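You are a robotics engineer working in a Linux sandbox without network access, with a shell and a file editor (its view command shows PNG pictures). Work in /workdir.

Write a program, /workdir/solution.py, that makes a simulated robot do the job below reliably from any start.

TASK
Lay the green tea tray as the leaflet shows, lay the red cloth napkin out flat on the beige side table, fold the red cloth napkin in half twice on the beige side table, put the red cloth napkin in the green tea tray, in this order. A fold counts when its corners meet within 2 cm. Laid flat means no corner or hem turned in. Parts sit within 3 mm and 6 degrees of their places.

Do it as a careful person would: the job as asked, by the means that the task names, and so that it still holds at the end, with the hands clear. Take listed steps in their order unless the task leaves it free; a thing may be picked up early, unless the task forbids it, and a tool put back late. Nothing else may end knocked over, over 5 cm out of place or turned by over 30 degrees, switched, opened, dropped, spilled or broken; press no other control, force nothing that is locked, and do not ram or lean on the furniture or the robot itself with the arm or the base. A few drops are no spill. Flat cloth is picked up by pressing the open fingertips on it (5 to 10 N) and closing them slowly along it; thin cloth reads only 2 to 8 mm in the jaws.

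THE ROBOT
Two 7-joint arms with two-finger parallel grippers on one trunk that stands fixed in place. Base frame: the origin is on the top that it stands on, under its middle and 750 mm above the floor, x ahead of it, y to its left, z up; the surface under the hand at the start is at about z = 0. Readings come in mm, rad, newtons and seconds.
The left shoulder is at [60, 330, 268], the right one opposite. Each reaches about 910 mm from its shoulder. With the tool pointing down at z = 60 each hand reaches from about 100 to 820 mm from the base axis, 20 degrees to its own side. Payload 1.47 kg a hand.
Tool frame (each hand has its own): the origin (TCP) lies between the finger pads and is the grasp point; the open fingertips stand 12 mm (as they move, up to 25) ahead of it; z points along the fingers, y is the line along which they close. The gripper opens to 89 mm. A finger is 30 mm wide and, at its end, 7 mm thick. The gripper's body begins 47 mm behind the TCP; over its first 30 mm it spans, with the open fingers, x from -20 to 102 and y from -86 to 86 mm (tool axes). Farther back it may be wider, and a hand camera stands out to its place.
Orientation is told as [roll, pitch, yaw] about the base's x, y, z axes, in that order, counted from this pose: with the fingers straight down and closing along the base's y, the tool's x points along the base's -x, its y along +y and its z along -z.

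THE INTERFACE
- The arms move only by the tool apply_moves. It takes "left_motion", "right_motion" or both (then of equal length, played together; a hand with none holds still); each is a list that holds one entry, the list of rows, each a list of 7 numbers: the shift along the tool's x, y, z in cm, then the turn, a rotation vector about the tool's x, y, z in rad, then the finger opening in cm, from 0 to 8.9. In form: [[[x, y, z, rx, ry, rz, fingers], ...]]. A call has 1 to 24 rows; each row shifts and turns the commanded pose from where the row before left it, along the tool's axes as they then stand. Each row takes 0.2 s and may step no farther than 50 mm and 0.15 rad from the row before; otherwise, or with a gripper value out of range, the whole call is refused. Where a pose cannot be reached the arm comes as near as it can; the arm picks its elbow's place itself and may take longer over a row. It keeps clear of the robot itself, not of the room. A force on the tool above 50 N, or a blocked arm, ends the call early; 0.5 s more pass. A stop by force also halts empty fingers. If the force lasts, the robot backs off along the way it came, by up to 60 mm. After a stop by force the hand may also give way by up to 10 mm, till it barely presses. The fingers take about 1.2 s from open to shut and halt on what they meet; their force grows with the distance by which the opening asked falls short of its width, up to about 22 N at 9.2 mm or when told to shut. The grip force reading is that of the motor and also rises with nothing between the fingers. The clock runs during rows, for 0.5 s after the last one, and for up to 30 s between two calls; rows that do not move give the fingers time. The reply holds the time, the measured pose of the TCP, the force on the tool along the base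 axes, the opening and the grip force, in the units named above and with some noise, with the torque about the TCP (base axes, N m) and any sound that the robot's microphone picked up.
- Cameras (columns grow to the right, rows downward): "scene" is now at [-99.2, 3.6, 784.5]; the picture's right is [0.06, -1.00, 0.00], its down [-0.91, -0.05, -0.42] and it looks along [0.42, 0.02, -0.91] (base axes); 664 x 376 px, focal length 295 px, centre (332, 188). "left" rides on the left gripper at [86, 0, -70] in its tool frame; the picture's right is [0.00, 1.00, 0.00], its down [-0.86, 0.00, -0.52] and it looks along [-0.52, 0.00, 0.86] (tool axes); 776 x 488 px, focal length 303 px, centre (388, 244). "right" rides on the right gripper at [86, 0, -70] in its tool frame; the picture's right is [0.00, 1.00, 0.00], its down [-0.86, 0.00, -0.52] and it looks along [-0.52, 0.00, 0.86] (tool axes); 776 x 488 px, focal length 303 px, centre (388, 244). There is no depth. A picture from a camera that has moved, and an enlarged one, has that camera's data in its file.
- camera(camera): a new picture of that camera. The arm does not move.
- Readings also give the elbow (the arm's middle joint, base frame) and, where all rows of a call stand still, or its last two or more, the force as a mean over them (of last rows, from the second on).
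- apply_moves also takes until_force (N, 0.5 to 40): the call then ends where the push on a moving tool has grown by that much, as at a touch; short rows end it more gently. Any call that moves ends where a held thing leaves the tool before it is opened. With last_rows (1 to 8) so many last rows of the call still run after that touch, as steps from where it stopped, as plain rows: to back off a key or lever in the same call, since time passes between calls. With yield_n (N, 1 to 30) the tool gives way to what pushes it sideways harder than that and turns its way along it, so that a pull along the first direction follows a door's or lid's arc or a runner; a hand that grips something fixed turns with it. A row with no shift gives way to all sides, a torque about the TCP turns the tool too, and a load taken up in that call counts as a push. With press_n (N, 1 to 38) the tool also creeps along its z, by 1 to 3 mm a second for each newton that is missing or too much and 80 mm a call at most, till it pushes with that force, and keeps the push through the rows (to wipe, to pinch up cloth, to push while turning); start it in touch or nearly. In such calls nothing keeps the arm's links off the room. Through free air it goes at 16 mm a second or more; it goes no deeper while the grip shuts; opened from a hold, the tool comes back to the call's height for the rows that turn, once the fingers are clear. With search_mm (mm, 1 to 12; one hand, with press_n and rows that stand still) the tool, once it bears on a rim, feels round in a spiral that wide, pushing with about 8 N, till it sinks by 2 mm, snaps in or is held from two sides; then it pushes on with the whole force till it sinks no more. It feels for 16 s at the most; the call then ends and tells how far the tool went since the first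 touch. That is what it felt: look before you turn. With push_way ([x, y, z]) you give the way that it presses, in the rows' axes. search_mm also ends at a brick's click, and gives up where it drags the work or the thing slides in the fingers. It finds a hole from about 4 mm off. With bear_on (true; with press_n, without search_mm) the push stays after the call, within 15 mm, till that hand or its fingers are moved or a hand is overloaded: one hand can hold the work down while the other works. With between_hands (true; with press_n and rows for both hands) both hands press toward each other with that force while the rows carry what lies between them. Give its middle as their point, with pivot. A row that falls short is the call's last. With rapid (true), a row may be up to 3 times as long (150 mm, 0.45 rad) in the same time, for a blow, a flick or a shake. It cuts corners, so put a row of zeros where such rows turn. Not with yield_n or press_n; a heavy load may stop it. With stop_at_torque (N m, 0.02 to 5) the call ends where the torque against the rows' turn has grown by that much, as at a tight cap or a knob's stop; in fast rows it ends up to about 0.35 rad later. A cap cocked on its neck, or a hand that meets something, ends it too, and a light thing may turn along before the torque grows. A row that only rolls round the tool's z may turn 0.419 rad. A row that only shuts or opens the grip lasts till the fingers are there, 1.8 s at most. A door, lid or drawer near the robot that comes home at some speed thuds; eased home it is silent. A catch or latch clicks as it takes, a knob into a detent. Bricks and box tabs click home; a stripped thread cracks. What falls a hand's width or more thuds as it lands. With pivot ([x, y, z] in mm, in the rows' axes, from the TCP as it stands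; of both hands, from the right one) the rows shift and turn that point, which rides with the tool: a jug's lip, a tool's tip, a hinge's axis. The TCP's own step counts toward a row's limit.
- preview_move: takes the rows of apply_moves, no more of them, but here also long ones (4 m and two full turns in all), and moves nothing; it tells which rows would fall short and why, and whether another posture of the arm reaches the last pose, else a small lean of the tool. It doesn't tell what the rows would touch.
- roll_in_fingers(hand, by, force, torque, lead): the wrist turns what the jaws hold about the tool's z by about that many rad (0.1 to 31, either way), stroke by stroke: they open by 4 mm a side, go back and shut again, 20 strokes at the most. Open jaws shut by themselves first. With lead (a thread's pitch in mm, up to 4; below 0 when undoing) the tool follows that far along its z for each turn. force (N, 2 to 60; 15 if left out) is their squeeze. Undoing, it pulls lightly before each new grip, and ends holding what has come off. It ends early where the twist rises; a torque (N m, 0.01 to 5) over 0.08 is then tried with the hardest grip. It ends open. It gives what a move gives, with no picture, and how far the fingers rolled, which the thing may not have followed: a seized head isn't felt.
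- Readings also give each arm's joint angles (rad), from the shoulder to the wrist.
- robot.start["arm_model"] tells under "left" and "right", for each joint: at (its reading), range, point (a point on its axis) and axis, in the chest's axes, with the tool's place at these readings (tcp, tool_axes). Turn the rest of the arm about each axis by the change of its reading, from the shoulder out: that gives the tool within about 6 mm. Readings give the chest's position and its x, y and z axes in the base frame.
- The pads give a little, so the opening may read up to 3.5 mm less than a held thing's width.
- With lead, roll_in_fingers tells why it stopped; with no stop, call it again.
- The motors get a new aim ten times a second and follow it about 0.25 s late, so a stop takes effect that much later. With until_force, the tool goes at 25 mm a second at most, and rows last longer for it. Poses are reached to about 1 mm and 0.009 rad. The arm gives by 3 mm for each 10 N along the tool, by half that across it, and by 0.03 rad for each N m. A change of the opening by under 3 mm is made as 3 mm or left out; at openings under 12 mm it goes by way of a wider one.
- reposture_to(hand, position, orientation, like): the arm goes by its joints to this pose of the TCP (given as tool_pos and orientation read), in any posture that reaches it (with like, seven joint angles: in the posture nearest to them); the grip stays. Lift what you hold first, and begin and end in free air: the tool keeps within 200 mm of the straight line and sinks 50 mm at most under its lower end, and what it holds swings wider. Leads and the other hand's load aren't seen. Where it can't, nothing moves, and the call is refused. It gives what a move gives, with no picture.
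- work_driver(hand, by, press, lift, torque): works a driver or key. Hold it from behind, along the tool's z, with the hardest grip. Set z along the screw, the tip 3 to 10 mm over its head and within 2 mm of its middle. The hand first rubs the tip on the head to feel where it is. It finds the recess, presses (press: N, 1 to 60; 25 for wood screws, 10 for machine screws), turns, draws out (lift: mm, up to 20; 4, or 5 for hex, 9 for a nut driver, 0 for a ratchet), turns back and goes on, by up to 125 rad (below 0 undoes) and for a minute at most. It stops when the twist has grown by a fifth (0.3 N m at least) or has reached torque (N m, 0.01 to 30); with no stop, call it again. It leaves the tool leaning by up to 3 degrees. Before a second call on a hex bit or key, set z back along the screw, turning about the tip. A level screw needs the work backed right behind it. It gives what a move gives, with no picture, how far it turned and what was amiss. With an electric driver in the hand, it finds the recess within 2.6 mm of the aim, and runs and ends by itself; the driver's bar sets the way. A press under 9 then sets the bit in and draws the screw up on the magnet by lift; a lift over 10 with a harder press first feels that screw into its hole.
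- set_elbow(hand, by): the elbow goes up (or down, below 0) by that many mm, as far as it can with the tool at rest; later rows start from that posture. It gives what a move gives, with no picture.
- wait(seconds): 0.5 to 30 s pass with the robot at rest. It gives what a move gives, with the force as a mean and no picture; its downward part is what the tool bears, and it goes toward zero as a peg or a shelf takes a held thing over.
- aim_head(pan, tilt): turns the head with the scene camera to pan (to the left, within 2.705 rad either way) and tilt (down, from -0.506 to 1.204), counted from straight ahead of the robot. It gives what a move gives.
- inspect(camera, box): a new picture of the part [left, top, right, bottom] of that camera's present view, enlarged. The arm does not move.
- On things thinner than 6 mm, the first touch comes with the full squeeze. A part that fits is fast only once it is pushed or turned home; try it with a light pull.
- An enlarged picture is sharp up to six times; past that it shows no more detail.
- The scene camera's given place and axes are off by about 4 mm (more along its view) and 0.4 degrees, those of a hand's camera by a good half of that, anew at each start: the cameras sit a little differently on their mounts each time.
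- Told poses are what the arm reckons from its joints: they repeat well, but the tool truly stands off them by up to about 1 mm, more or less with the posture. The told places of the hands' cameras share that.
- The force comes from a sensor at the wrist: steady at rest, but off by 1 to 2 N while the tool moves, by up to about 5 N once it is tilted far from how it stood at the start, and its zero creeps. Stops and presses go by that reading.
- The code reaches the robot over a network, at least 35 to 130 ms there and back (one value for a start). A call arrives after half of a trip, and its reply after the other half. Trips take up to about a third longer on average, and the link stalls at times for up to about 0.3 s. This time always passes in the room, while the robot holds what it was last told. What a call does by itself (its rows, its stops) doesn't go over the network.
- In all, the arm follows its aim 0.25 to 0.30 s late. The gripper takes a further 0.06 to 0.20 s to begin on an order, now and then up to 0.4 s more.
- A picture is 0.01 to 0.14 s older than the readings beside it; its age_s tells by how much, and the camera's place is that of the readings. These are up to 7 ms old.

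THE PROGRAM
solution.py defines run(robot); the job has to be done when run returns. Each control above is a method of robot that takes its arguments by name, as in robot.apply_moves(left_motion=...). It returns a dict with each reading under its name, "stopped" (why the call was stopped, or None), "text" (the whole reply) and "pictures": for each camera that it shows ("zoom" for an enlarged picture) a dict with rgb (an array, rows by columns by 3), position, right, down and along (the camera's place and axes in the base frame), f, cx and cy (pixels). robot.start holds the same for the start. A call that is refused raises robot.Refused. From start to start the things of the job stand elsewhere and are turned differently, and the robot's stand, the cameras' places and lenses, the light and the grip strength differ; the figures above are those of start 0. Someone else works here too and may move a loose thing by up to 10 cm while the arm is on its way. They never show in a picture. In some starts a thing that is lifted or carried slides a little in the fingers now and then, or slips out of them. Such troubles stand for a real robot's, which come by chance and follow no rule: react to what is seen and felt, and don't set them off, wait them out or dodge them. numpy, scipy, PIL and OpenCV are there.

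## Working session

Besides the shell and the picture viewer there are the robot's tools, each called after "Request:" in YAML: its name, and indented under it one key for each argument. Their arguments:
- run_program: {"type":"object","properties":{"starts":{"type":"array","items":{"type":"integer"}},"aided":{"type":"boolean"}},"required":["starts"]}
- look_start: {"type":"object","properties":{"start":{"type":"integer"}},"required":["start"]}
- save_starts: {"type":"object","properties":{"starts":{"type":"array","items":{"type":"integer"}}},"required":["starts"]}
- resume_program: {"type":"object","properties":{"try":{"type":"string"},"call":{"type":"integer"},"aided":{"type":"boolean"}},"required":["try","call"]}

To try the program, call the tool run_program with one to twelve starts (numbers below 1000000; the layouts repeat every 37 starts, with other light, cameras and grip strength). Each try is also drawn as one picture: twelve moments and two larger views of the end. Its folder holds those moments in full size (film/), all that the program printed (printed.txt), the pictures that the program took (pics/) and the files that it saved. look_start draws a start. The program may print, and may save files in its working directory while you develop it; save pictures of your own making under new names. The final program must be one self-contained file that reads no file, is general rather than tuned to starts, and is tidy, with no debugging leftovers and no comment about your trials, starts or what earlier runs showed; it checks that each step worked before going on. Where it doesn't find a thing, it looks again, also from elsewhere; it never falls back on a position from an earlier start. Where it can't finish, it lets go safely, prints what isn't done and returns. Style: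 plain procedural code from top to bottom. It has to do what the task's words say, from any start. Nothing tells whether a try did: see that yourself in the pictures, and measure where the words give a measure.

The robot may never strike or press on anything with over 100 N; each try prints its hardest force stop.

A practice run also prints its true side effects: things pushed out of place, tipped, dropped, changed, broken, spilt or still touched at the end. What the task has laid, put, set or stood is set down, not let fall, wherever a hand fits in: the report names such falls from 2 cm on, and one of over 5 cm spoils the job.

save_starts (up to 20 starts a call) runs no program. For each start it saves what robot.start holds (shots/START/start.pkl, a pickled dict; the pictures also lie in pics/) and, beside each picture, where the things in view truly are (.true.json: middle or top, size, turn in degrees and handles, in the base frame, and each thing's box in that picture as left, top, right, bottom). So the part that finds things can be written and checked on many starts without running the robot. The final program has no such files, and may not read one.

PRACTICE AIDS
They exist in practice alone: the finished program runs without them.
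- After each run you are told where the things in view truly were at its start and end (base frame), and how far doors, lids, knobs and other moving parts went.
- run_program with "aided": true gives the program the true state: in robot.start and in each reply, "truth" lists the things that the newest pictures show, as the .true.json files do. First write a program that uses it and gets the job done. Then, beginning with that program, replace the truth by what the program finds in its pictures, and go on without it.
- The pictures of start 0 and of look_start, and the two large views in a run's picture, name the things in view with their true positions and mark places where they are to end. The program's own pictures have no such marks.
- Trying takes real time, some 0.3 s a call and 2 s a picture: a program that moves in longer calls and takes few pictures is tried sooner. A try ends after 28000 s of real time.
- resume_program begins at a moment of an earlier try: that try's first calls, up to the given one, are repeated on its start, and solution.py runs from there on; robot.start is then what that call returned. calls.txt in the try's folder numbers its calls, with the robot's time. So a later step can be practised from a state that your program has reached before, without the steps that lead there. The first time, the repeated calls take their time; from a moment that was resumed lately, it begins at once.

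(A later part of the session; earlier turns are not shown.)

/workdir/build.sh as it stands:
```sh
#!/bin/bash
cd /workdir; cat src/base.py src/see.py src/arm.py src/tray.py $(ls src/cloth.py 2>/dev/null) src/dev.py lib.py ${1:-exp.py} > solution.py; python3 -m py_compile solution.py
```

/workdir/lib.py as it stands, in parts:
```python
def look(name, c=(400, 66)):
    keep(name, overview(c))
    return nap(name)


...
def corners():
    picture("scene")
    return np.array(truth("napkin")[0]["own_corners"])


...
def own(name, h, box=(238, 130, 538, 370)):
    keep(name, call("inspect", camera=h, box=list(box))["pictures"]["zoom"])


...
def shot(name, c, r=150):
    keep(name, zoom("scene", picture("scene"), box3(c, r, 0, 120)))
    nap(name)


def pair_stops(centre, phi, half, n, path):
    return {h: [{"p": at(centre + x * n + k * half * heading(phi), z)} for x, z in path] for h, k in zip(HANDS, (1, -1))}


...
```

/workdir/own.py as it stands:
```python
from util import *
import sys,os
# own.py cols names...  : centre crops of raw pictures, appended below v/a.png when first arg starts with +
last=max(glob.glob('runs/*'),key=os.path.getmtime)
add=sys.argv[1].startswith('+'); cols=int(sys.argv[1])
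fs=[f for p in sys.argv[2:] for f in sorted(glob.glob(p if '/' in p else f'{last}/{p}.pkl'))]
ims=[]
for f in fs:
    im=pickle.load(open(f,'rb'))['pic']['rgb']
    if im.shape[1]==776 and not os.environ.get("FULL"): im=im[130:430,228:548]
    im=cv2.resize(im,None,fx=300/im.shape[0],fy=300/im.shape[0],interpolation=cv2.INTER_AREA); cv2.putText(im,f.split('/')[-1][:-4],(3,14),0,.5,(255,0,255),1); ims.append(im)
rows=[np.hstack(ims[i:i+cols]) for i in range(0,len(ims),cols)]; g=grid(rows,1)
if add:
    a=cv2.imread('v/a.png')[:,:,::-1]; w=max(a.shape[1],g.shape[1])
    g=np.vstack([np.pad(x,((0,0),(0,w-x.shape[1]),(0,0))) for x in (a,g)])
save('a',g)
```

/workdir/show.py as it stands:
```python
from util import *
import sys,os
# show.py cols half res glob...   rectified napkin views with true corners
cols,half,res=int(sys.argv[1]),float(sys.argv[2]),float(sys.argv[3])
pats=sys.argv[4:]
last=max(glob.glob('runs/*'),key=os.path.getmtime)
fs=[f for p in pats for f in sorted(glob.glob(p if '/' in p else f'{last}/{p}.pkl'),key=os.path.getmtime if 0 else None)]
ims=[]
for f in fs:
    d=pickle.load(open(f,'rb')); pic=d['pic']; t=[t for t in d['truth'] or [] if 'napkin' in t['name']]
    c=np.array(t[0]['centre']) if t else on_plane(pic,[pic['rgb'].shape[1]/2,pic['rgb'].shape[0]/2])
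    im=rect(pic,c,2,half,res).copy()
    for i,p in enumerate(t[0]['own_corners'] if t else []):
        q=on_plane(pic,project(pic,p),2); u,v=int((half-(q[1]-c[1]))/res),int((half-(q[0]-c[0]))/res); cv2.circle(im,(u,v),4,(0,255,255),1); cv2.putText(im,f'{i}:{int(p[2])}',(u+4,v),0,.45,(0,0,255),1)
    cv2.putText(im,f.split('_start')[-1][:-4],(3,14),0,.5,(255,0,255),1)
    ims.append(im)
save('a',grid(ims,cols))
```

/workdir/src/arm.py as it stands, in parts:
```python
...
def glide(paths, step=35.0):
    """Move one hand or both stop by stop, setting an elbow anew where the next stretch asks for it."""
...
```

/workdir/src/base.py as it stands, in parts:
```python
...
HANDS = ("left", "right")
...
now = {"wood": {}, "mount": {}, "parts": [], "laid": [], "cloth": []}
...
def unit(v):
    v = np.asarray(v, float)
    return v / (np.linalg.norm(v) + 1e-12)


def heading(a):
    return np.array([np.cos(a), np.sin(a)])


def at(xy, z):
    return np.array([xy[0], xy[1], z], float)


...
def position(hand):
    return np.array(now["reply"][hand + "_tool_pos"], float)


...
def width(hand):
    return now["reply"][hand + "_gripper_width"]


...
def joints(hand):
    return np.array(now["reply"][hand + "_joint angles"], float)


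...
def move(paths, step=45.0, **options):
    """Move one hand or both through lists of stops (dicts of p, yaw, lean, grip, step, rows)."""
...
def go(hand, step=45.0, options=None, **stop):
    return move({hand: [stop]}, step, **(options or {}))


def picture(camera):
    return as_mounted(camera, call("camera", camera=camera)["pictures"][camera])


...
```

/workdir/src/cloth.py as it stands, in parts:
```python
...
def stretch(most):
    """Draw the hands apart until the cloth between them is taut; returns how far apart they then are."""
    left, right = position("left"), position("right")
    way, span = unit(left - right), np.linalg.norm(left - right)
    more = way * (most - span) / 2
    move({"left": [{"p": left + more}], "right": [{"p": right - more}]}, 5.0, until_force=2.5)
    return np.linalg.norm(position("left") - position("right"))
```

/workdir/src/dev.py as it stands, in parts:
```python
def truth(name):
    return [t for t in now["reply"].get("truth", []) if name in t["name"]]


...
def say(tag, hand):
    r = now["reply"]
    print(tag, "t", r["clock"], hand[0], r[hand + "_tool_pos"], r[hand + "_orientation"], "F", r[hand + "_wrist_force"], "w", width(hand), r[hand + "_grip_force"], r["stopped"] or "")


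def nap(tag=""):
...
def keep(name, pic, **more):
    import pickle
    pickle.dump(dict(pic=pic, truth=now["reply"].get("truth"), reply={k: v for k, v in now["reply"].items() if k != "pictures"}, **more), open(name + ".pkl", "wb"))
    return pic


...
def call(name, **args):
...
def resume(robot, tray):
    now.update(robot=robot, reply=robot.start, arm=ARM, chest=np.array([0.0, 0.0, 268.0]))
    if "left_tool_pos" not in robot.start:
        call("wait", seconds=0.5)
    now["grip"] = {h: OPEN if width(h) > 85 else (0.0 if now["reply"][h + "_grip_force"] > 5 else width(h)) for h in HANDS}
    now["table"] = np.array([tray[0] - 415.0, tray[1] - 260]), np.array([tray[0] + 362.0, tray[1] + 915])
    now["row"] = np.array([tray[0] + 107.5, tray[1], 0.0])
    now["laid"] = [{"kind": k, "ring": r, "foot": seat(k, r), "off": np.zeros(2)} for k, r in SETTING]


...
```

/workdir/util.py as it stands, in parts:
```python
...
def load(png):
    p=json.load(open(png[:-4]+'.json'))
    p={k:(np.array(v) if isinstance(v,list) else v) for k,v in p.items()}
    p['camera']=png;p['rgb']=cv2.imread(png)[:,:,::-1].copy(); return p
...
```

```bash
cd /workdir; cat >> lib.py <<'E'


def frame():
    d = (position("left") - position("right"))[:2]
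    phi = np.arctan2(d[1], d[0])
    return (position("left") + position("right"))[:2] / 2, phi, np.linalg.norm(d) / 2, heading(phi - np.pi / 2)


def let_cloth_go(phi, gap=30.0):
    move({h: [{"grip": gap, "rows": 3}] for h in HANDS})
    move({h: [{"p": position(h) + [0, 0, 25], "step": 10}, {"p": position(h) + at(k * 60 * heading(phi), 110)}] for h, k in zip(HANDS, (1, -1))})
E
cat > exp.py <<'E'

def run(robot):
    resume(robot, (372, -434))
    mid, phi, half, n = frame()
    glide(pair_stops(mid, phi, half, n, ((-15, 100), (-30, 220))), 25)
    print("taut", stretch(165), width("left"), width("right"))
    mid, phi, half, n = frame()
    half -= 1.5
    F = np.array([570.0, 65.0])
    glide(pair_stops(F, phi, half, n, ((0, 335),)), 25)
    shot("hang", F)
    glide(pair_stops(F, phi, half, n, ((-10, 305), (-50, 270), (-110, 215), (-175, 160))), 20)
    shot("lower0", F - 60 * n)
    glide(pair_stops(F, phi, half, n, ((-220, 130), (-270, 130))), 20)
    shot("lower1", F - 120 * n)
    c = np.array(truth("napkin")[0]["own_corners"])
    T = (c[0] + c[3])[:2] / 2
    goal = T - 8 * unit(n - heading(phi)) + half * heading(phi)
    print("goal", goal, (goal - F) @ n)
    glide(pair_stops(goal, phi, half, n, ((-160, 160), (-115, 160), (-75, 135), (-40, 95))), 20)
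    shot("mid", F - 120 * n)
    keep("mid_l", picture("left")); keep("mid_r", picture("right"))
    glide(pair_stops(goal, phi, half, n, ((-10, 58), (0, 38))), 15)
    shot("upper", F - 120 * n)
    let_cloth_go(phi)
    look("done", goal - 75 * n)
E
./build.sh
```

```text
(no output)
```

Request:
resume_program:
  try: "runs/046_start2"
  call: 445
  aided: true

```text
start 2: the program ran to its end; ended at 788 s after 34 calls; force stops 0; side effects: none; picture: runs/047_start2/film.png
truly, at the start (base frame, mm): wooden cup holder middle [394.0, 416.0, 8.0], turned -95.0 degrees; white tea beaker middle [663.0, 183.0, 38.0], turned -81.0 degrees; wooden cup holder middle [434.0, 253.0, 8.0], turned -144.0 degrees; white tea beaker middle [650.0, 344.0, 38.0], turned 70.0 degrees; brass sugar pot middle [401.0, 145.0, 24.0], turned -94.0 degrees; sugar pot lid middle [567.0, 171.0, 15.0], turned -111.0 degrees; red cloth napkin middle [244.0, 211.0, 25.0], its own corners [[282.0, 228.0, 1.0], [317.0, 132.0, 1.0], [291.0, 229.0, 40.0], [139.0, 255.0, 2.0]], 19% lying open; beige side table top [347.0, -104.0, 0.0], turned -90.0 degrees; tea tray top [372.0, -434.0, 4.0], turned -90.0 degrees; green tea tray middle [372.0, -434.0, 10.0], turned -90.0 degrees
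truly, at the end (base frame, mm): wooden cup holder middle [479.0, -356.0, 12.0], turned -35.0 degrees; white tea beaker middle [481.0, -513.0, 47.0], turned 13.0 degrees; wooden cup holder middle [480.0, -513.0, 12.0], turned -64.0 degrees; white tea beaker middle [480.0, -355.0, 47.0], turned 142.0 degrees; brass sugar pot middle [480.0, -434.0, 28.0], turned 172.0 degrees; sugar pot lid middle [480.0, -434.0, 60.0], turned 156.0 degrees; red cloth napkin middle [415.0, 141.0, 12.0], its own corners [[418.0, 10.0, 7.0], [522.0, 98.0, 1.0], [418.0, 209.0, 1.0], [508.0, 143.0, 1.0]], 27% lying open; beige side table top [347.0, -104.0, 0.0], turned -90.0 degrees; tea tray top [373.0, -434.0, 4.0], turned -90.0 degrees; green tea tray middle [373.0, -434.0, 10.0], turned -90.0 degrees; tea tray leaflet middle [649.0, -489.0, 133.0], turned -91.0 degrees
taut 129.98226802144976 2.3 2.3
hang nap [[516, 20, 33], [584, -2, 321], [568, 153, 222], [534, 119, 10]] top 334.0 open 0.13 {}
lower0 nap [[539, 21, 12], [409, -18, 147], [409, 129, 39], [554, 135, 17]] top 160.0 open 0.27 {}
lower1 nap [[495, 8, 7], [315, -28, 117], [345, 120, 33], [503, 164, 1]] top 130.0 open 0.34 {}
goal [486.29750022 154.2062176 ] -74.13544575000613
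mid nap [[421, 8, 7], [459, 85, 82], [413, 204, 15], [505, 142, 1]] top 95.0 open 0.25 {}
upper nap [[418, 10, 7], [499, 90, 26], [421, 209, 2], [509, 143, 4]] top 48.0 open 0.24 {}
done nap [[418, 10, 7], [522, 98, 1], [418, 209, 1], [508, 143, 1]] top 44.0 open 0.27 {}
```

```bash
cd /workdir; python3 show.py 3 130 0.7 done; python3 own.py +3 hang lower0 lower1 mid upper mid_r
```

```text
(no output)
```

View /workdir/v/a.png

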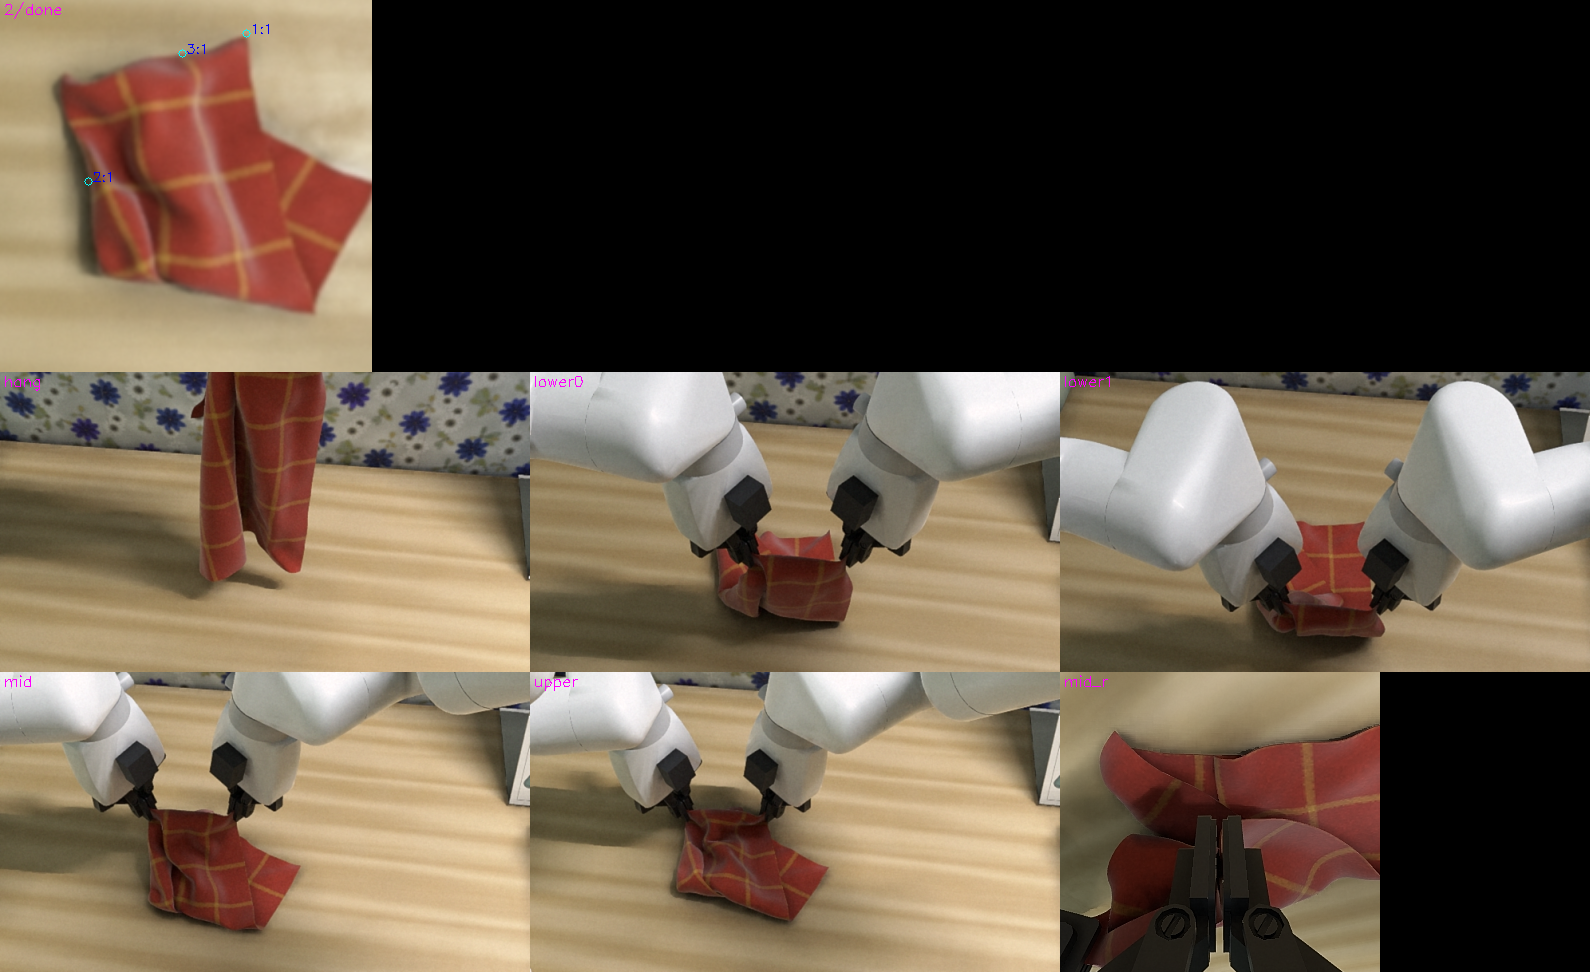

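```bash
cd /workdir
python3 - <<'E'
s=open('exp.py').read()
s=s.replace('''    print("taut", stretch(165), width("left"), width("right"))
''','').replace("    half -= 1.5\n","")
open('exp.py','w').write(s)
E
./build.sh
```

```text
(no output)
```

Request:
resume_program:
  try: "runs/046_start2"
  call: 445
  aided: true

```text
start 2: the program ran to its end; ended at 786 s after 33 calls; force stops 0; side effects: none; picture: runs/048_start2/film.png
truly, at the start (base frame, mm): wooden cup holder middle [394.0, 416.0, 8.0], turned -95.0 degrees; white tea beaker middle [663.0, 183.0, 38.0], turned -81.0 degrees; wooden cup holder middle [434.0, 253.0, 8.0], turned -144.0 degrees; white tea beaker middle [650.0, 344.0, 38.0], turned 70.0 degrees; brass sugar pot middle [401.0, 145.0, 24.0], turned -94.0 degrees; sugar pot lid middle [567.0, 171.0, 15.0], turned -111.0 degrees; red cloth napkin middle [244.0, 211.0, 25.0], its own corners [[282.0, 228.0, 1.0], [317.0, 132.0, 1.0], [291.0, 229.0, 40.0], [139.0, 255.0, 2.0]], 19% lying open; beige side table top [347.0, -104.0, 0.0], turned -90.0 degrees; tea tray top [372.0, -434.0, 4.0], turned -90.0 degrees; green tea tray middle [372.0, -434.0, 10.0], turned -90.0 degrees
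truly, at the end (base frame, mm): wooden cup holder middle [479.0, -356.0, 12.0], turned -35.0 degrees; white tea beaker middle [481.0, -513.0, 47.0], turned 13.0 degrees; wooden cup holder middle [480.0, -513.0, 12.0], turned -64.0 degrees; white tea beaker middle [480.0, -355.0, 47.0], turned 142.0 degrees; brass sugar pot middle [480.0, -434.0, 28.0], turned 172.0 degrees; sugar pot lid middle [480.0, -434.0, 60.0], turned 156.0 degrees; red cloth napkin middle [417.0, 144.0, 13.0], its own corners [[420.0, 14.0, 7.0], [524.0, 102.0, 1.0], [424.0, 214.0, 4.0], [509.0, 146.0, 1.0]], 27% lying open; beige side table top [347.0, -104.0, 0.0], turned -90.0 degrees; tea tray top [373.0, -434.0, 4.0], turned -90.0 degrees; green tea tray middle [373.0, -434.0, 10.0], turned -90.0 degrees; tea tray leaflet middle [649.0, -489.0, 133.0], turned -91.0 degrees
hang nap [[524, 16, 33], [583, 0, 323], [582, 149, 221], [545, 116, 9]] top 335.0 open 0.13 {}
lower0 nap [[530, 23, 9], [409, -15, 147], [413, 122, 38], [554, 134, 17]] top 161.0 open 0.25 {}
lower1 nap [[493, 10, 6], [313, -25, 118], [347, 98, 15], [503, 167, 1]] top 130.0 open 0.34 {}
goal [486.20571129 155.9732525 ] -75.24222642115565
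mid nap [[420, 10, 6], [459, 87, 82], [408, 208, 19], [507, 144, 1]] top 96.0 open 0.25 {}
upper nap [[420, 14, 7], [499, 91, 26], [427, 213, 2], [510, 145, 4]] top 49.0 open 0.24 {}
done nap [[420, 14, 7], [524, 102, 1], [424, 214, 4], [509, 146, 1]] top 44.0 open 0.27 {}
```

```bash
cd /workdir; python3 show.py 3 130 0.7 done; python3 own.py +3 hang lower0 lower1 mid upper mid_r; cp v/a.png v/b.png
cat > exp.py <<'E'

def run(robot):
    resume(robot, (372, -434))
    mid, phi, half, n = frame()
    c = corners()
    T = (c[0] + c[3])[:2] / 2
    goal = T - 8 * unit(-n - heading(phi)) + half * heading(phi)
    L = (mid - goal) @ n
    print("goal", goal, L)
    glide(pair_stops(mid, phi, half, n, ((-15, 70), (-60, 115))), 20)
    glide(pair_stops((mid + goal) / 2, phi, half, n, ((0, 140),)), 20)
    shot("mid", goal + 75 * n)
    glide(pair_stops(goal, phi, half, n, ((70, 115), (20, 65), (0, 38))), 20)
    shot("upper", goal + 75 * n)
    own("upper_r", "right"); own("upper_l", "left")
    let_cloth_go(phi)
    look("done", goal + 75 * n)
E
./build.sh
```

```text
(no output)
```

Request:
resume_program:
  try: "runs/046_start2"
  call: 445
  aided: true

```text
start 2: the program ran to its end; ended at 774 s after 18 calls; force stops 0; side effects: none; picture: runs/049_start2/film.png
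truly, at the start (base frame, mm): wooden cup holder middle [394.0, 416.0, 8.0], turned -95.0 degrees; white tea beaker middle [663.0, 183.0, 38.0], turned -81.0 degrees; wooden cup holder middle [434.0, 253.0, 8.0], turned -144.0 degrees; white tea beaker middle [650.0, 344.0, 38.0], turned 70.0 degrees; brass sugar pot middle [401.0, 145.0, 24.0], turned -94.0 degrees; sugar pot lid middle [567.0, 171.0, 15.0], turned -111.0 degrees; red cloth napkin middle [244.0, 211.0, 25.0], its own corners [[282.0, 228.0, 1.0], [317.0, 132.0, 1.0], [291.0, 229.0, 40.0], [139.0, 255.0, 2.0]], 19% lying open; beige side table top [347.0, -104.0, 0.0], turned -90.0 degrees; tea tray top [372.0, -434.0, 4.0], turned -90.0 degrees; green tea tray middle [372.0, -434.0, 10.0], turned -90.0 degrees
truly, at the end (base frame, mm): wooden cup holder middle [479.0, -356.0, 12.0], turned -35.0 degrees; white tea beaker middle [481.0, -513.0, 47.0], turned 13.0 degrees; wooden cup holder middle [480.0, -513.0, 12.0], turned -64.0 degrees; white tea beaker middle [480.0, -355.0, 47.0], turned 142.0 degrees; brass sugar pot middle [480.0, -434.0, 28.0], turned 172.0 degrees; sugar pot lid middle [480.0, -434.0, 60.0], turned 156.0 degrees; red cloth napkin middle [347.0, 67.0, 8.0], its own corners [[312.0, -20.0, 1.0], [262.0, -20.0, 15.0], [392.0, 78.0, 11.0], [304.0, -2.0, 2.0]], 28% lying open; beige side table top [347.0, -104.0, 0.0], turned -90.0 degrees; tea tray top [373.0, -434.0, 4.0], turned -90.0 degrees; green tea tray middle [373.0, -434.0, 10.0], turned -90.0 degrees; tea tray leaflet middle [649.0, -489.0, 133.0], turned -91.0 degrees
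goal [306.36141934  59.24532358] 275.27088093907946
mid nap [[311, -17, 1], [456, 13, 128], [461, 107, 16], [305, 0, 5]] top 140.0 open 0.28 {}
upper nap [[312, -20, 1], [319, -4, 26], [393, 77, 23], [304, -2, 1]] top 37.0 open 0.23 {}
done nap [[312, -20, 1], [262, -20, 15], [392, 78, 11], [304, -2, 2]] top 42.0 open 0.28 {}
```

```bash
cd /workdir; python3 show.py 3 130 0.7 done; python3 own.py +4 mid upper upper_r upper_l; python3 - <<'E'
import cv2,numpy as np
a,b=cv2.imread('v/b.png'),cv2.imread('v/a.png'); w=max(a.shape[1],b.shape[1])
g=np.vstack([np.pad(x,((0,0),(0,w-x.shape[1]),(0,0))) for x in (a,b)]); cv2.imwrite('v/a.png',cv2.resize(g,None,fx=.75,fy=.75,interpolation=cv2.INTER_AREA))
E
```

```text
(no output)
```

View /workdir/v/a.png

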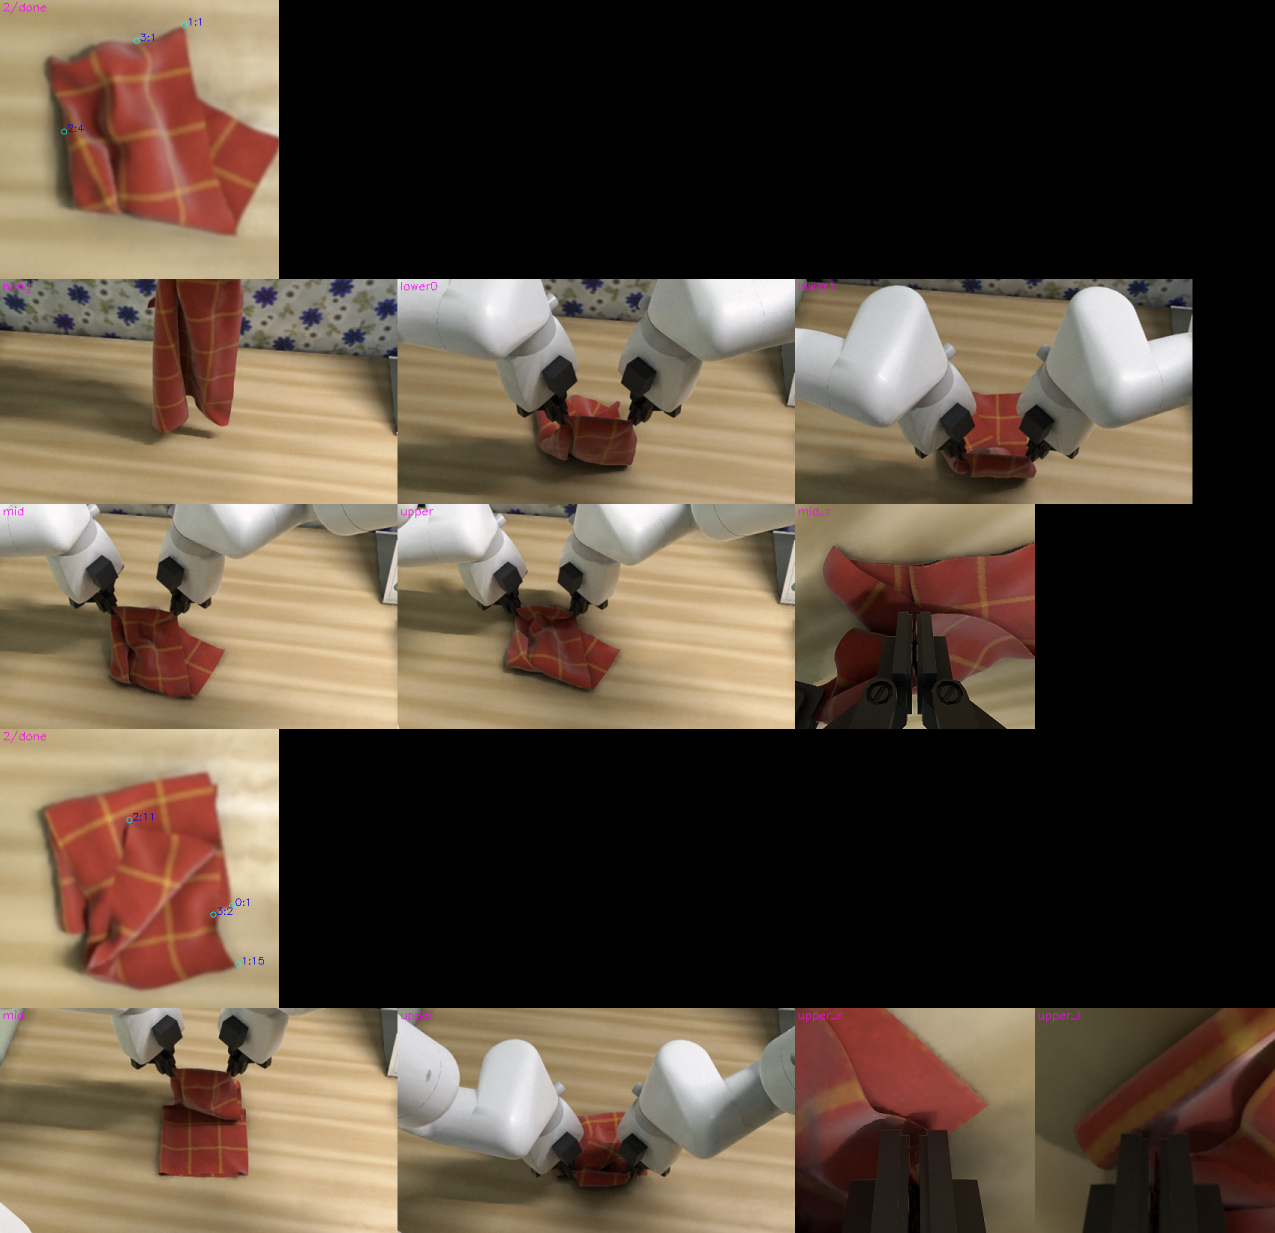

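```bash
cd /workdir; python3 - <<'E'
import json
for r in ('046','048'):
    L=[json.loads(l) for l in open(f'runs/{r}_start2/joints.txt')]
    print(r,[(l[1],l[7],l[13]) for l in L if l[1]>749][:10])
import pickle
for r in ('046','048'):
    d=pickle.load(open(f'runs/{r}_start2/hang.pkl','rb'))['reply']; print({k:d[k] for k in d if 'grip' in k})
E
sed -i 's/now\["grip"\] = {h: OPEN if width(h) > 85 else (0.0 if now\["reply"\]\[h + "_grip_force"\] > 5 else width(h)) for h in HANDS}/now["grip"] = {h: OPEN if width(h) > 85 else (0.0 if width(h) < 9 else width(h)) for h in HANDS}/' src/dev.py; grep -n 'width(h) < 9' src/dev.py | cut -c1-80
```

```text
046 [(749.1, 2.3, 2.3), (750.4, 2.3, 2.3), (752.3, 2.3, 2.3), (753.6, 2.3, 2.3), (755.6, 2.3, 2.3), (758.2, 2.3, 2.3), (760.3, 2.3, 2.3), (761.6, 2.3, 2.3), (763.2, 2.3, 2.3), (764.8, 2.3, 2.3)]
048 [(755.4, 2.3, 2.3), (757.0, 2.3, 2.3), (758.6, 2.3, 2.3), (760.0, 2.3, 2.3), (761.2, 2.3, 2.3), (762.8, 2.3, 2.3), (764.4, 2.3, 2.3), (765.8, 2.3, 2.3), (767.0, 2.3, 2.3), (768.1, 2.3, 2.3)]
{'left_gripper_width': 2.3, 'left_grip_force': 23.2, 'right_gripper_width': 2.3, 'right_grip_force': 3.7}
{'left_gripper_width': 2.3, 'left_grip_force': 23.1, 'right_gripper_width': 2.3, 'right_grip_force': 0.7}
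73:    now["grip"] = {h: OPEN if width(h) > 85 else (0.0 if width(h) < 9 else wi
```

```bash
cd /workdir; grep -h "pinched" runs/0[2-4]*/printed.txt | sed 's/\[[^]]*\]//g' | cut -c1-110 | head -60; python3 - <<'E'
import json
L=[json.loads(l) for l in open(f'runs/046_start2/joints.txt')]
for l in L[:20]: print(l[1],l[8],l[12],l[13],'|',l[2],l[6],l[7])
E
```

```text
pinched {'left': (0.0, , np.float64(6.1)), 'right': (1.5, , np.float64(6.0))} 597.6
pinched {'left': (0.8, 0.0, ), 'right': (1.9, 3.2, )} 602.5
pinched {'left': (2.7, 3.2, )} 617.5
pinched {'left': (2.3, 6.9, ), 'right': (0.0, 18.7, )} 677.6
pinched {'right': (2.3, 4.0, )} 694.0
pinched {'left': (1.9, 23.0, ), 'right': (2.3, 7.2, )} 672.2
pinched {'right': (2.3, 23.0, )} 713.5
pinched {'right': (2.3, 4.5, )} 717.3
pinched {'right': (2.3, 8.9, )} 741.5
pinched {'right': (1.9, 7.2, )} 765.8
pinched {'left': (2.3, 3.3, ), 'right': (2.3, 3.1, )} 674.3
pinched {'right': (3.4, 5.1, )} 716.2
pinched {'left': (2.3, 3.0, ), 'right': (2.3, 3.7, )} 674.0
pinched {'right': (3.0, 10.3, )} 716.3
pinched {'right': (3.0, 7.2, )} 717.2
pinched {'right': (1.9, 22.8, )} 718.0
pinched {'left': (2.3, 3.3, ), 'right': (2.3, 8.8, )} 680.8
pinched {'left': (3.4, 4.5, ), 'right': (1.9, 22.8, )} 736.1
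pinched {'left': (1.9, 23.0, ), 'right': (1.9, 8.0, )} 736.0
pinched {'left': (2.7, 11.1, ), 'right': (12.5, 19.7, )} 734.0
pinched nap , , , ] top 36.0 open 0.44 {}
pinched {'left': (3.0, 6.9, ), 'right': (1.9, 22.4, )} 736.1
pinched nap , , , ] top 30.0 open 0.46 {}
pinched {'left': (1.5, 22.4, ), 'right': (1.1, 1.8, )} 671.4
pinched {'left': (1.9, 22.8, ), 'right': (1.5, 23.0, )} 671.6
pinched {'right': (1.5, 22.9, )} 740.5
709.5 [330.4, -471.1, 317.8] [0.2, 0.0, 0.4] 22.0 | [398.7, 290.6, 318.8] [-0.1, 0.3, -0.7] 88.9
714.2 [585.8, 36.6, 79.9] [0.4, 0.1, 0.3] 67.6 | [398.6, 290.6, 319.9] [-0.1, 0.2, -0.5] 88.9
715.6 [585.7, 37.5, 28.9] [0.5, -0.2, 0.3] 67.6 | [398.6, 290.7, 319.9] [0.0, 0.3, -0.5] 88.9
717.4 [586.3, 37.2, 20.5] [0.1, 0.1, 0.8] 67.6 | [398.6, 290.7, 319.9] [-0.1, 0.2, -0.5] 88.9
718.6 [586.7, 37.5, 20.0] [-0.8, -0.4, 6.7] 68.4 | [398.5, 290.7, 319.9] [0.0, 0.2, -0.6] 88.9
723.5 [587.0, 37.1, 26.2] [-0.2, -1.0, 6.4] 14.1 | [398.5, 290.7, 319.9] [0.0, 0.2, -0.5] 88.9
729.1 [587.2, 37.5, 25.7] [0.1, 0.3, 5.9] 3.0 | [398.5, 290.7, 319.9] [0.0, 0.2, -0.5] 88.9
730.1 [586.0, 37.1, 31.1] [0.4, 0.1, 0.1] 2.7 | [398.6, 290.7, 319.9] [0.0, 0.1, -0.4] 88.9
731.5 [587.5, 27.2, 28.9] [0.5, -0.3, 0.3] 2.3 | [398.6, 290.6, 319.9] [-0.1, 0.2, -0.5] 88.9
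733.9 [587.2, 27.7, 29.2] [0.4, 0.2, 0.3] 2.3 | [571.3, 230.3, 129.4] [-0.1, 0.1, -0.4] 67.6
738.7 [587.3, 27.7, 29.2] [0.5, 0.1, 0.3] 2.3 | [573.2, 151.3, 70.9] [-0.1, 0.2, -0.8] 67.6
739.9 [587.3, 27.7, 29.2] [0.4, 0.1, 0.1] 2.3 | [573.6, 150.8, 28.1] [-0.1, 0.3, -0.4] 67.6
741.4 [587.2, 27.7, 29.2] [0.5, 0.1, 0.3] 2.3 | [573.8, 150.4, 20.3] [0.1, -0.1, 0.2] 67.6
742.6 [587.2, 27.7, 29.2] [0.5, 0.2, 0.2] 2.3 | [574.5, 150.0, 19.4] [-1.7, 0.2, 7.3] 68.8
747.5 [587.3, 27.7, 29.2] [0.4, 0.1, 0.3] 2.3 | [575.1, 150.7, 25.9] [-1.3, 1.2, 6.5] 14.1
749.1 [587.2, 27.9, 29.2] [0.3, 0.8, 0.1] 2.3 | [575.3, 150.0, 25.7] [-0.3, 0.3, 7.4] 2.3
750.4 [587.2, 27.8, 29.1] [0.5, 0.5, 0.0] 2.3 | [573.4, 150.4, 30.8] [0.1, -0.5, -0.5] 2.3
752.3 [585.9, 31.8, 29.5] [0.5, 0.7, 0.5] 2.3 | [573.4, 154.8, 30.4] [-0.1, -0.3, -0.6] 2.3
753.6 [566.4, 29.8, 100.7] [0.5, 0.0, -0.2] 2.3 | [552.2, 152.6, 99.9] [0.0, -0.2, -0.7] 2.3
755.6 [516.5, 25.8, 220.0] [0.3, 0.1, 0.1] 2.3 | [503.8, 148.2, 220.1] [0.0, 0.1, -0.8] 2.3
```

```bash
cd /workdir; cat > exp.py <<'E'

def run(robot):
    resume(robot, (372, -434))
    h = "right"
    print(robot.start["text"])
    say("start", h)
    call("wait", seconds=1.0); say("wait", h)
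    go(h, grip=0.0); say("shut again", h)
    go(h, grip=0.0, rows=5); say("shut again 5", h)
    go(h, grip=14.0, rows=3); say("open14", h)
    go(h, grip=0.0); say("plain shut", h)
    call("wait", seconds=1.0); say("wait", h)
    for k in range(3):
        go(h, grip=14.0, rows=3, options={"press_n": 7}); say("open14", h)
        r = go(h, grip=0.0, options={"press_n": 7}); say("press shut", h)
        print(r["text"][:200])
        go(h, grip=14.0, rows=3); say("open14", h)
        go(h, grip=0.0); say("plain shut", h)
    go(h, p=position(h) + [0, 0, 10], step=5); say("lift", h)
    go(h, p=position(h) + [0, 0, 30], step=15); say("lift", h)
    own("b", h, (278, 230, 498, 370)); nap()
E
./build.sh
```

```text
(no output)
```

Request:
resume_program:
  try: "runs/046_start2"
  call: 430
  aided: true

```text
start 2: the program ran to its end; ended at 780 s after 21 calls; force stops 0; side effects: cloth napkin is still touched; picture: runs/050_start2/film.png
truly, at the start (base frame, mm): wooden cup holder middle [394.0, 416.0, 8.0], turned -95.0 degrees; white tea beaker middle [663.0, 183.0, 38.0], turned -81.0 degrees; wooden cup holder middle [434.0, 253.0, 8.0], turned -144.0 degrees; white tea beaker middle [650.0, 344.0, 38.0], turned 70.0 degrees; brass sugar pot middle [401.0, 145.0, 24.0], turned -94.0 degrees; sugar pot lid middle [567.0, 171.0, 15.0], turned -111.0 degrees; red cloth napkin middle [244.0, 211.0, 25.0], its own corners [[282.0, 228.0, 1.0], [317.0, 132.0, 1.0], [291.0, 229.0, 40.0], [139.0, 255.0, 2.0]], 19% lying open; beige side table top [347.0, -104.0, 0.0], turned -90.0 degrees; tea tray top [372.0, -434.0, 4.0], turned -90.0 degrees; green tea tray middle [372.0, -434.0, 10.0], turned -90.0 degrees
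truly, at the end (base frame, mm): wooden cup holder middle [479.0, -356.0, 12.0], turned -35.0 degrees; white tea beaker middle [480.0, -355.0, 47.0], turned 142.0 degrees; brass sugar pot middle [480.0, -434.0, 28.0], turned 172.0 degrees; sugar pot lid middle [480.0, -434.0, 60.0], turned 156.0 degrees; red cloth napkin middle [446.0, 70.0, 10.0], its own corners [[321.0, -43.0, 1.0], [590.0, 37.0, 46.0], [595.0, 33.0, 36.0], [313.0, -28.0, 5.0]], 46% lying open; beige side table top [347.0, -104.0, 0.0], turned -90.0 degrees; tea tray top [373.0, -434.0, 4.0], turned -90.0 degrees
r [587.2, 37.3, 25.9] [-0.012, -0.002, 2.471] F [0.2, 0.1, 5.8] w 3.0 5.1 
shut again t 731.5 r [587.2, 37.3, 25.9] [-0.012, -0.002, 2.471] F [0.3, 0.2, 6.1] w 3.0 6.0 
shut again 5 t 733.1 r [587.2, 37.3, 25.9] [-0.012, -0.002, 2.471] F [0.1, 0.1, 6.0] w 3.0 5.1 
open14 t 734.7 r [587.2, 37.4, 26.3] [-0.01, -0.003, 2.47] F [0.7, 0.3, 1.1] w 14.1 0.0 
plain shut t 740.3 r [587.3, 37.4, 26.1] [-0.01, -0.003, 2.47] F [0.3, 0.2, 0.3] w 2.7 8.7 
wait t 741.9 r [587.3, 37.4, 26.1] [-0.01, -0.003, 2.47] F [0.4, 0.0, 0.3] w 2.7 7.6 
open14 t 743.3 r [589.0, 39.4, 25.0] [-0.01, 0.003, 2.473] F [0.8, -0.2, 7.4] w 13.7 0.0 
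press shut t 748.9 r [587.9, 37.5, 24.4] [-0.005, 0.0, 2.473] F [-1.4, -2.1, 6.6] w 3.0 3.3 
clock: 748.9
left_tool_pos: [398.8, 290.6, 319.8]
left_orientation: [-0.003, 0.0, -1.092]
left_wrist_force: [0.0, 0.1, -0.4]
left_torque: [-0.01, -0.01, 0.02]
left_gripper_width: 88.9
left_grip_force:
open14 t 750.5 r [588.0, 37.8, 24.9] [-0.003, -0.002, 2.473] F [0.8, 0.4, 0.9] w 13.7 0.1 
plain shut t 752.4 r [587.9, 37.3, 24.4] [-0.002, 0.0, 2.473] F [0.3, 0.1, 0.3] w 2.3 22.6 
open14 t 754.1 r [589.6, 39.3, 25.0] [-0.011, 0.001, 2.473] F [-0.1, 0.5, 7.7] w 14.1 0.0 
press shut t 759.7 r [588.4, 37.2, 24.5] [-0.003, 0.0, 2.473] F [-3.0, -2.5, 7.2] w 3.0 5.2 
clock: 759.7
left_tool_pos: [398.8, 290.6, 319.8]
left_orientation: [-0.003, 0.0, -1.092]
left_wrist_force: [-0.1, 0.1, -0.4]
left_torque: [-0.01, -0.02, 0.03]
left_gripper_width: 88.9
left_grip_force
open14 t 761.3 r [588.4, 37.3, 25.0] [-0.003, 0.0, 2.473] F [0.4, 0.1, 0.6] w 14.1 0.0 
plain shut t 767.0 r [588.4, 37.1, 24.6] [-0.002, 0.0, 2.473] F [0.4, 0.0, -0.1] w 3.0 4.9 
open14 t 768.5 r [590.2, 39.1, 24.8] [-0.011, -0.002, 2.473] F [-0.2, 0.2, 7.4] w 13.3 0.1 
press shut t 774.2 r [589.3, 37.6, 24.6] [-0.005, 0.0, 2.471] F [-1.9, -2.4, 7.9] w 2.7 7.4 
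clock: 774.2
left_tool_pos: [398.8, 290.6, 319.8]
left_orientation: [-0.003, 0.0, -1.092]
left_wrist_force: [-0.1, 0.0, -0.6]
left_torque: [0.0, -0.02, 0.03]
left_gripper_width: 88.9
left_grip_force: 
open14 t 776.2 r [589.4, 37.7, 25.1] [-0.003, -0.002, 2.471] F [0.7, 0.0, 0.9] w 13.3 0.1 
plain shut t 778.0 r [589.3, 37.5, 24.6] [-0.003, 0.0, 2.471] F [0.7, -0.3, 0.0] w 1.9 22.7 
lift t 779.0 r [588.3, 37.6, 30.0] [-0.003, 0.0, 2.471] F [0.4, -0.2, -0.1] w 1.9 22.9 
lift t 780.0 r [587.9, 36.7, 58.9] [-0.001, -0.002, 2.471] F [0.5, 0.0, -0.1] w 1.9 22.4 
 nap [[321, -43, 1], [590, 37, 45], [595, 33, 36], [313, -28, 5]] top 64.0 open 0.46 {}
```

```bash
cd /workdir
cat > exp.py <<'E'

def run(robot):
    resume(robot, (372, -434))
    h = "right"
    def do(*gs):
        out = []
        for g in gs:
            t = now["reply"]["clock"]
            go(h, grip=float(g))
            out.append((g, round(now["reply"]["clock"] - t, 1), width(h), now["reply"][h + "_grip_force"]))
        print(out)
    do(6.5, 0)
    for k in range(3):
        do(14, 7, 0)
    for k in range(3):
        do(14, 5, 0)
    for k in range(3):
        do(14, 3, 0)
    for k in range(2):
        do(14, 0, 6.5, 0)
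    for k in range(2):
        go(h, grip=14.0)
        go(h, grip=0.0, rows=7)
        say("slow", h)
    go(h, p=position(h) + [0, 0, 30], step=15); say("lift", h)
    picture(h); nap()
E
./build.sh
```

```text
(no output)
```

Request:
resume_program:
  try: "runs/046_start2"
  call: 430
  aided: true

```text
start 2: the program ran to its end; ended at 824 s after 43 calls; force stops 0; side effects: cloth napkin is still touched; picture: runs/051_start2/film.png
truly, at the start (base frame, mm): wooden cup holder middle [394.0, 416.0, 8.0], turned -95.0 degrees; white tea beaker middle [663.0, 183.0, 38.0], turned -81.0 degrees; wooden cup holder middle [434.0, 253.0, 8.0], turned -144.0 degrees; white tea beaker middle [650.0, 344.0, 38.0], turned 70.0 degrees; brass sugar pot middle [401.0, 145.0, 24.0], turned -94.0 degrees; sugar pot lid middle [567.0, 171.0, 15.0], turned -111.0 degrees; red cloth napkin middle [244.0, 211.0, 25.0], its own corners [[282.0, 228.0, 1.0], [317.0, 132.0, 1.0], [291.0, 229.0, 40.0], [139.0, 255.0, 2.0]], 19% lying open; beige side table top [347.0, -104.0, 0.0], turned -90.0 degrees; tea tray top [372.0, -434.0, 4.0], turned -90.0 degrees; green tea tray middle [372.0, -434.0, 10.0], turned -90.0 degrees
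truly, at the end (base frame, mm): wooden cup holder middle [479.0, -356.0, 12.0], turned -35.0 degrees; white tea beaker middle [481.0, -513.0, 47.0], turned 13.0 degrees; wooden cup holder middle [480.0, -513.0, 12.0], turned -64.0 degrees; white tea beaker middle [480.0, -355.0, 47.0], turned 142.0 degrees; brass sugar pot middle [480.0, -434.0, 28.0], turned 172.0 degrees; sugar pot lid middle [480.0, -434.0, 60.0], turned 156.0 degrees; red cloth napkin middle [447.0, 71.0, 8.0], its own corners [[323.0, -44.0, 1.0], [592.0, 32.0, 34.0], [594.0, 31.0, 27.0], [315.0, -29.0, 5.0]], 46% lying open; beige side table top [347.0, -104.0, 0.0], turned -90.0 degrees; tea tray top [373.0, -434.0, 4.0], turned -90.0 degrees
[(6.5, 1.7, 6.5, 0.2), (0, 1.2, 2.3, 23.6)]
[(14, 1.2, 13.7, 0.1), (7, 1.3, 7.2, 1.0), (0, 1.2, 2.7, 17.9)]
[(14, 1.2, 13.7, 0.0), (7, 2.3, 6.1, 0.2), (0, 1.2, 2.7, 23.1)]
[(14, 1.0, 13.7, 0.1), (7, 2.0, 6.5, 0.4), (0, 1.2, 2.7, 22.6)]
[(14, 1.2, 13.7, 0.1), (5, 1.2, 4.2, 0.9), (0, 1.2, 2.7, 23.2)]
[(14, 1.6, 13.7, 0.0), (5, 1.2, 4.2, 0.1), (0, 1.2, 2.7, 23.5)]
[(14, 1.3, 13.7, 0.1), (5, 1.2, 4.2, 1.1), (0, 1.2, 2.7, 22.8)]
[(14, 1.2, 13.7, 0.1), (3, 2.1, 3.4, 1.7), (0, 1.2, 2.7, 22.9)]
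[(14, 1.0, 13.7, 0.2), (3, 2.0, 3.0, 5.0), (0, 5.6, 3.0, 4.8)]
[(14, 1.3, 14.4, 0.1), (3, 2.1, 4.9, 0.0), (0, 1.0, 2.7, 16.4)]
[(14, 1.2, 14.1, 0.0), (0, 5.6, 3.0, 7.0), (6.5, 1.3, 6.5, 0.0), (0, 1.3, 2.7, 22.5)]
[(14, 1.2, 13.7, 0.0), (0, 5.6, 3.0, 10.4), (6.5, 1.3, 6.5, 0.1), (0, 1.2, 2.7, 22.9)]
slow t 810.0 r [587.1, 37.3, 25.3] [-0.014, -0.002, 2.468] F [0.3, -0.3, 0.1] w 3.0 7.9 
slow t 823.0 r [586.8, 37.5, 26.0] [-0.014, -0.002, 2.468] F [0.4, -0.2, 0.1] w 2.7 20.8 
lift t 824.0 r [586.1, 36.5, 50.7] [-0.002, -0.001, 2.476] F [0.7, -0.1, -0.4] w 2.7 20.3 
 nap [[323, -44, 1], [592, 32, 34], [594, 31, 27], [315, -29, 5]] top 50.0 open 0.46 {}
```

```bash
cd /workdir; cat runs/051_start2/printed.txt | head -12
```

```text
[(6.5, 1.7, 6.5, 0.2), (0, 1.2, 2.3, 23.6)]
[(14, 1.2, 13.7, 0.1), (7, 1.3, 7.2, 1.0), (0, 1.2, 2.7, 17.9)]
[(14, 1.2, 13.7, 0.0), (7, 2.3, 6.1, 0.2), (0, 1.2, 2.7, 23.1)]
[(14, 1.0, 13.7, 0.1), (7, 2.0, 6.5, 0.4), (0, 1.2, 2.7, 22.6)]
[(14, 1.2, 13.7, 0.1), (5, 1.2, 4.2, 0.9), (0, 1.2, 2.7, 23.2)]
[(14, 1.6, 13.7, 0.0), (5, 1.2, 4.2, 0.1), (0, 1.2, 2.7, 23.5)]
[(14, 1.3, 13.7, 0.1), (5, 1.2, 4.2, 1.1), (0, 1.2, 2.7, 22.8)]
[(14, 1.2, 13.7, 0.1), (3, 2.1, 3.4, 1.7), (0, 1.2, 2.7, 22.9)]
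[(14, 1.0, 13.7, 0.2), (3, 2.0, 3.0, 5.0), (0, 5.6, 3.0, 4.8)]
[(14, 1.3, 14.4, 0.1), (3, 2.1, 4.9, 0.0), (0, 1.0, 2.7, 16.4)]
[(14, 1.2, 14.1, 0.0), (0, 5.6, 3.0, 7.0), (6.5, 1.3, 6.5, 0.0), (0, 1.3, 2.7, 22.5)]
[(14, 1.2, 13.7, 0.0), (0, 5.6, 3.0, 10.4), (6.5, 1.3, 6.5, 0.1), (0, 1.2, 2.7, 22.9)]
```

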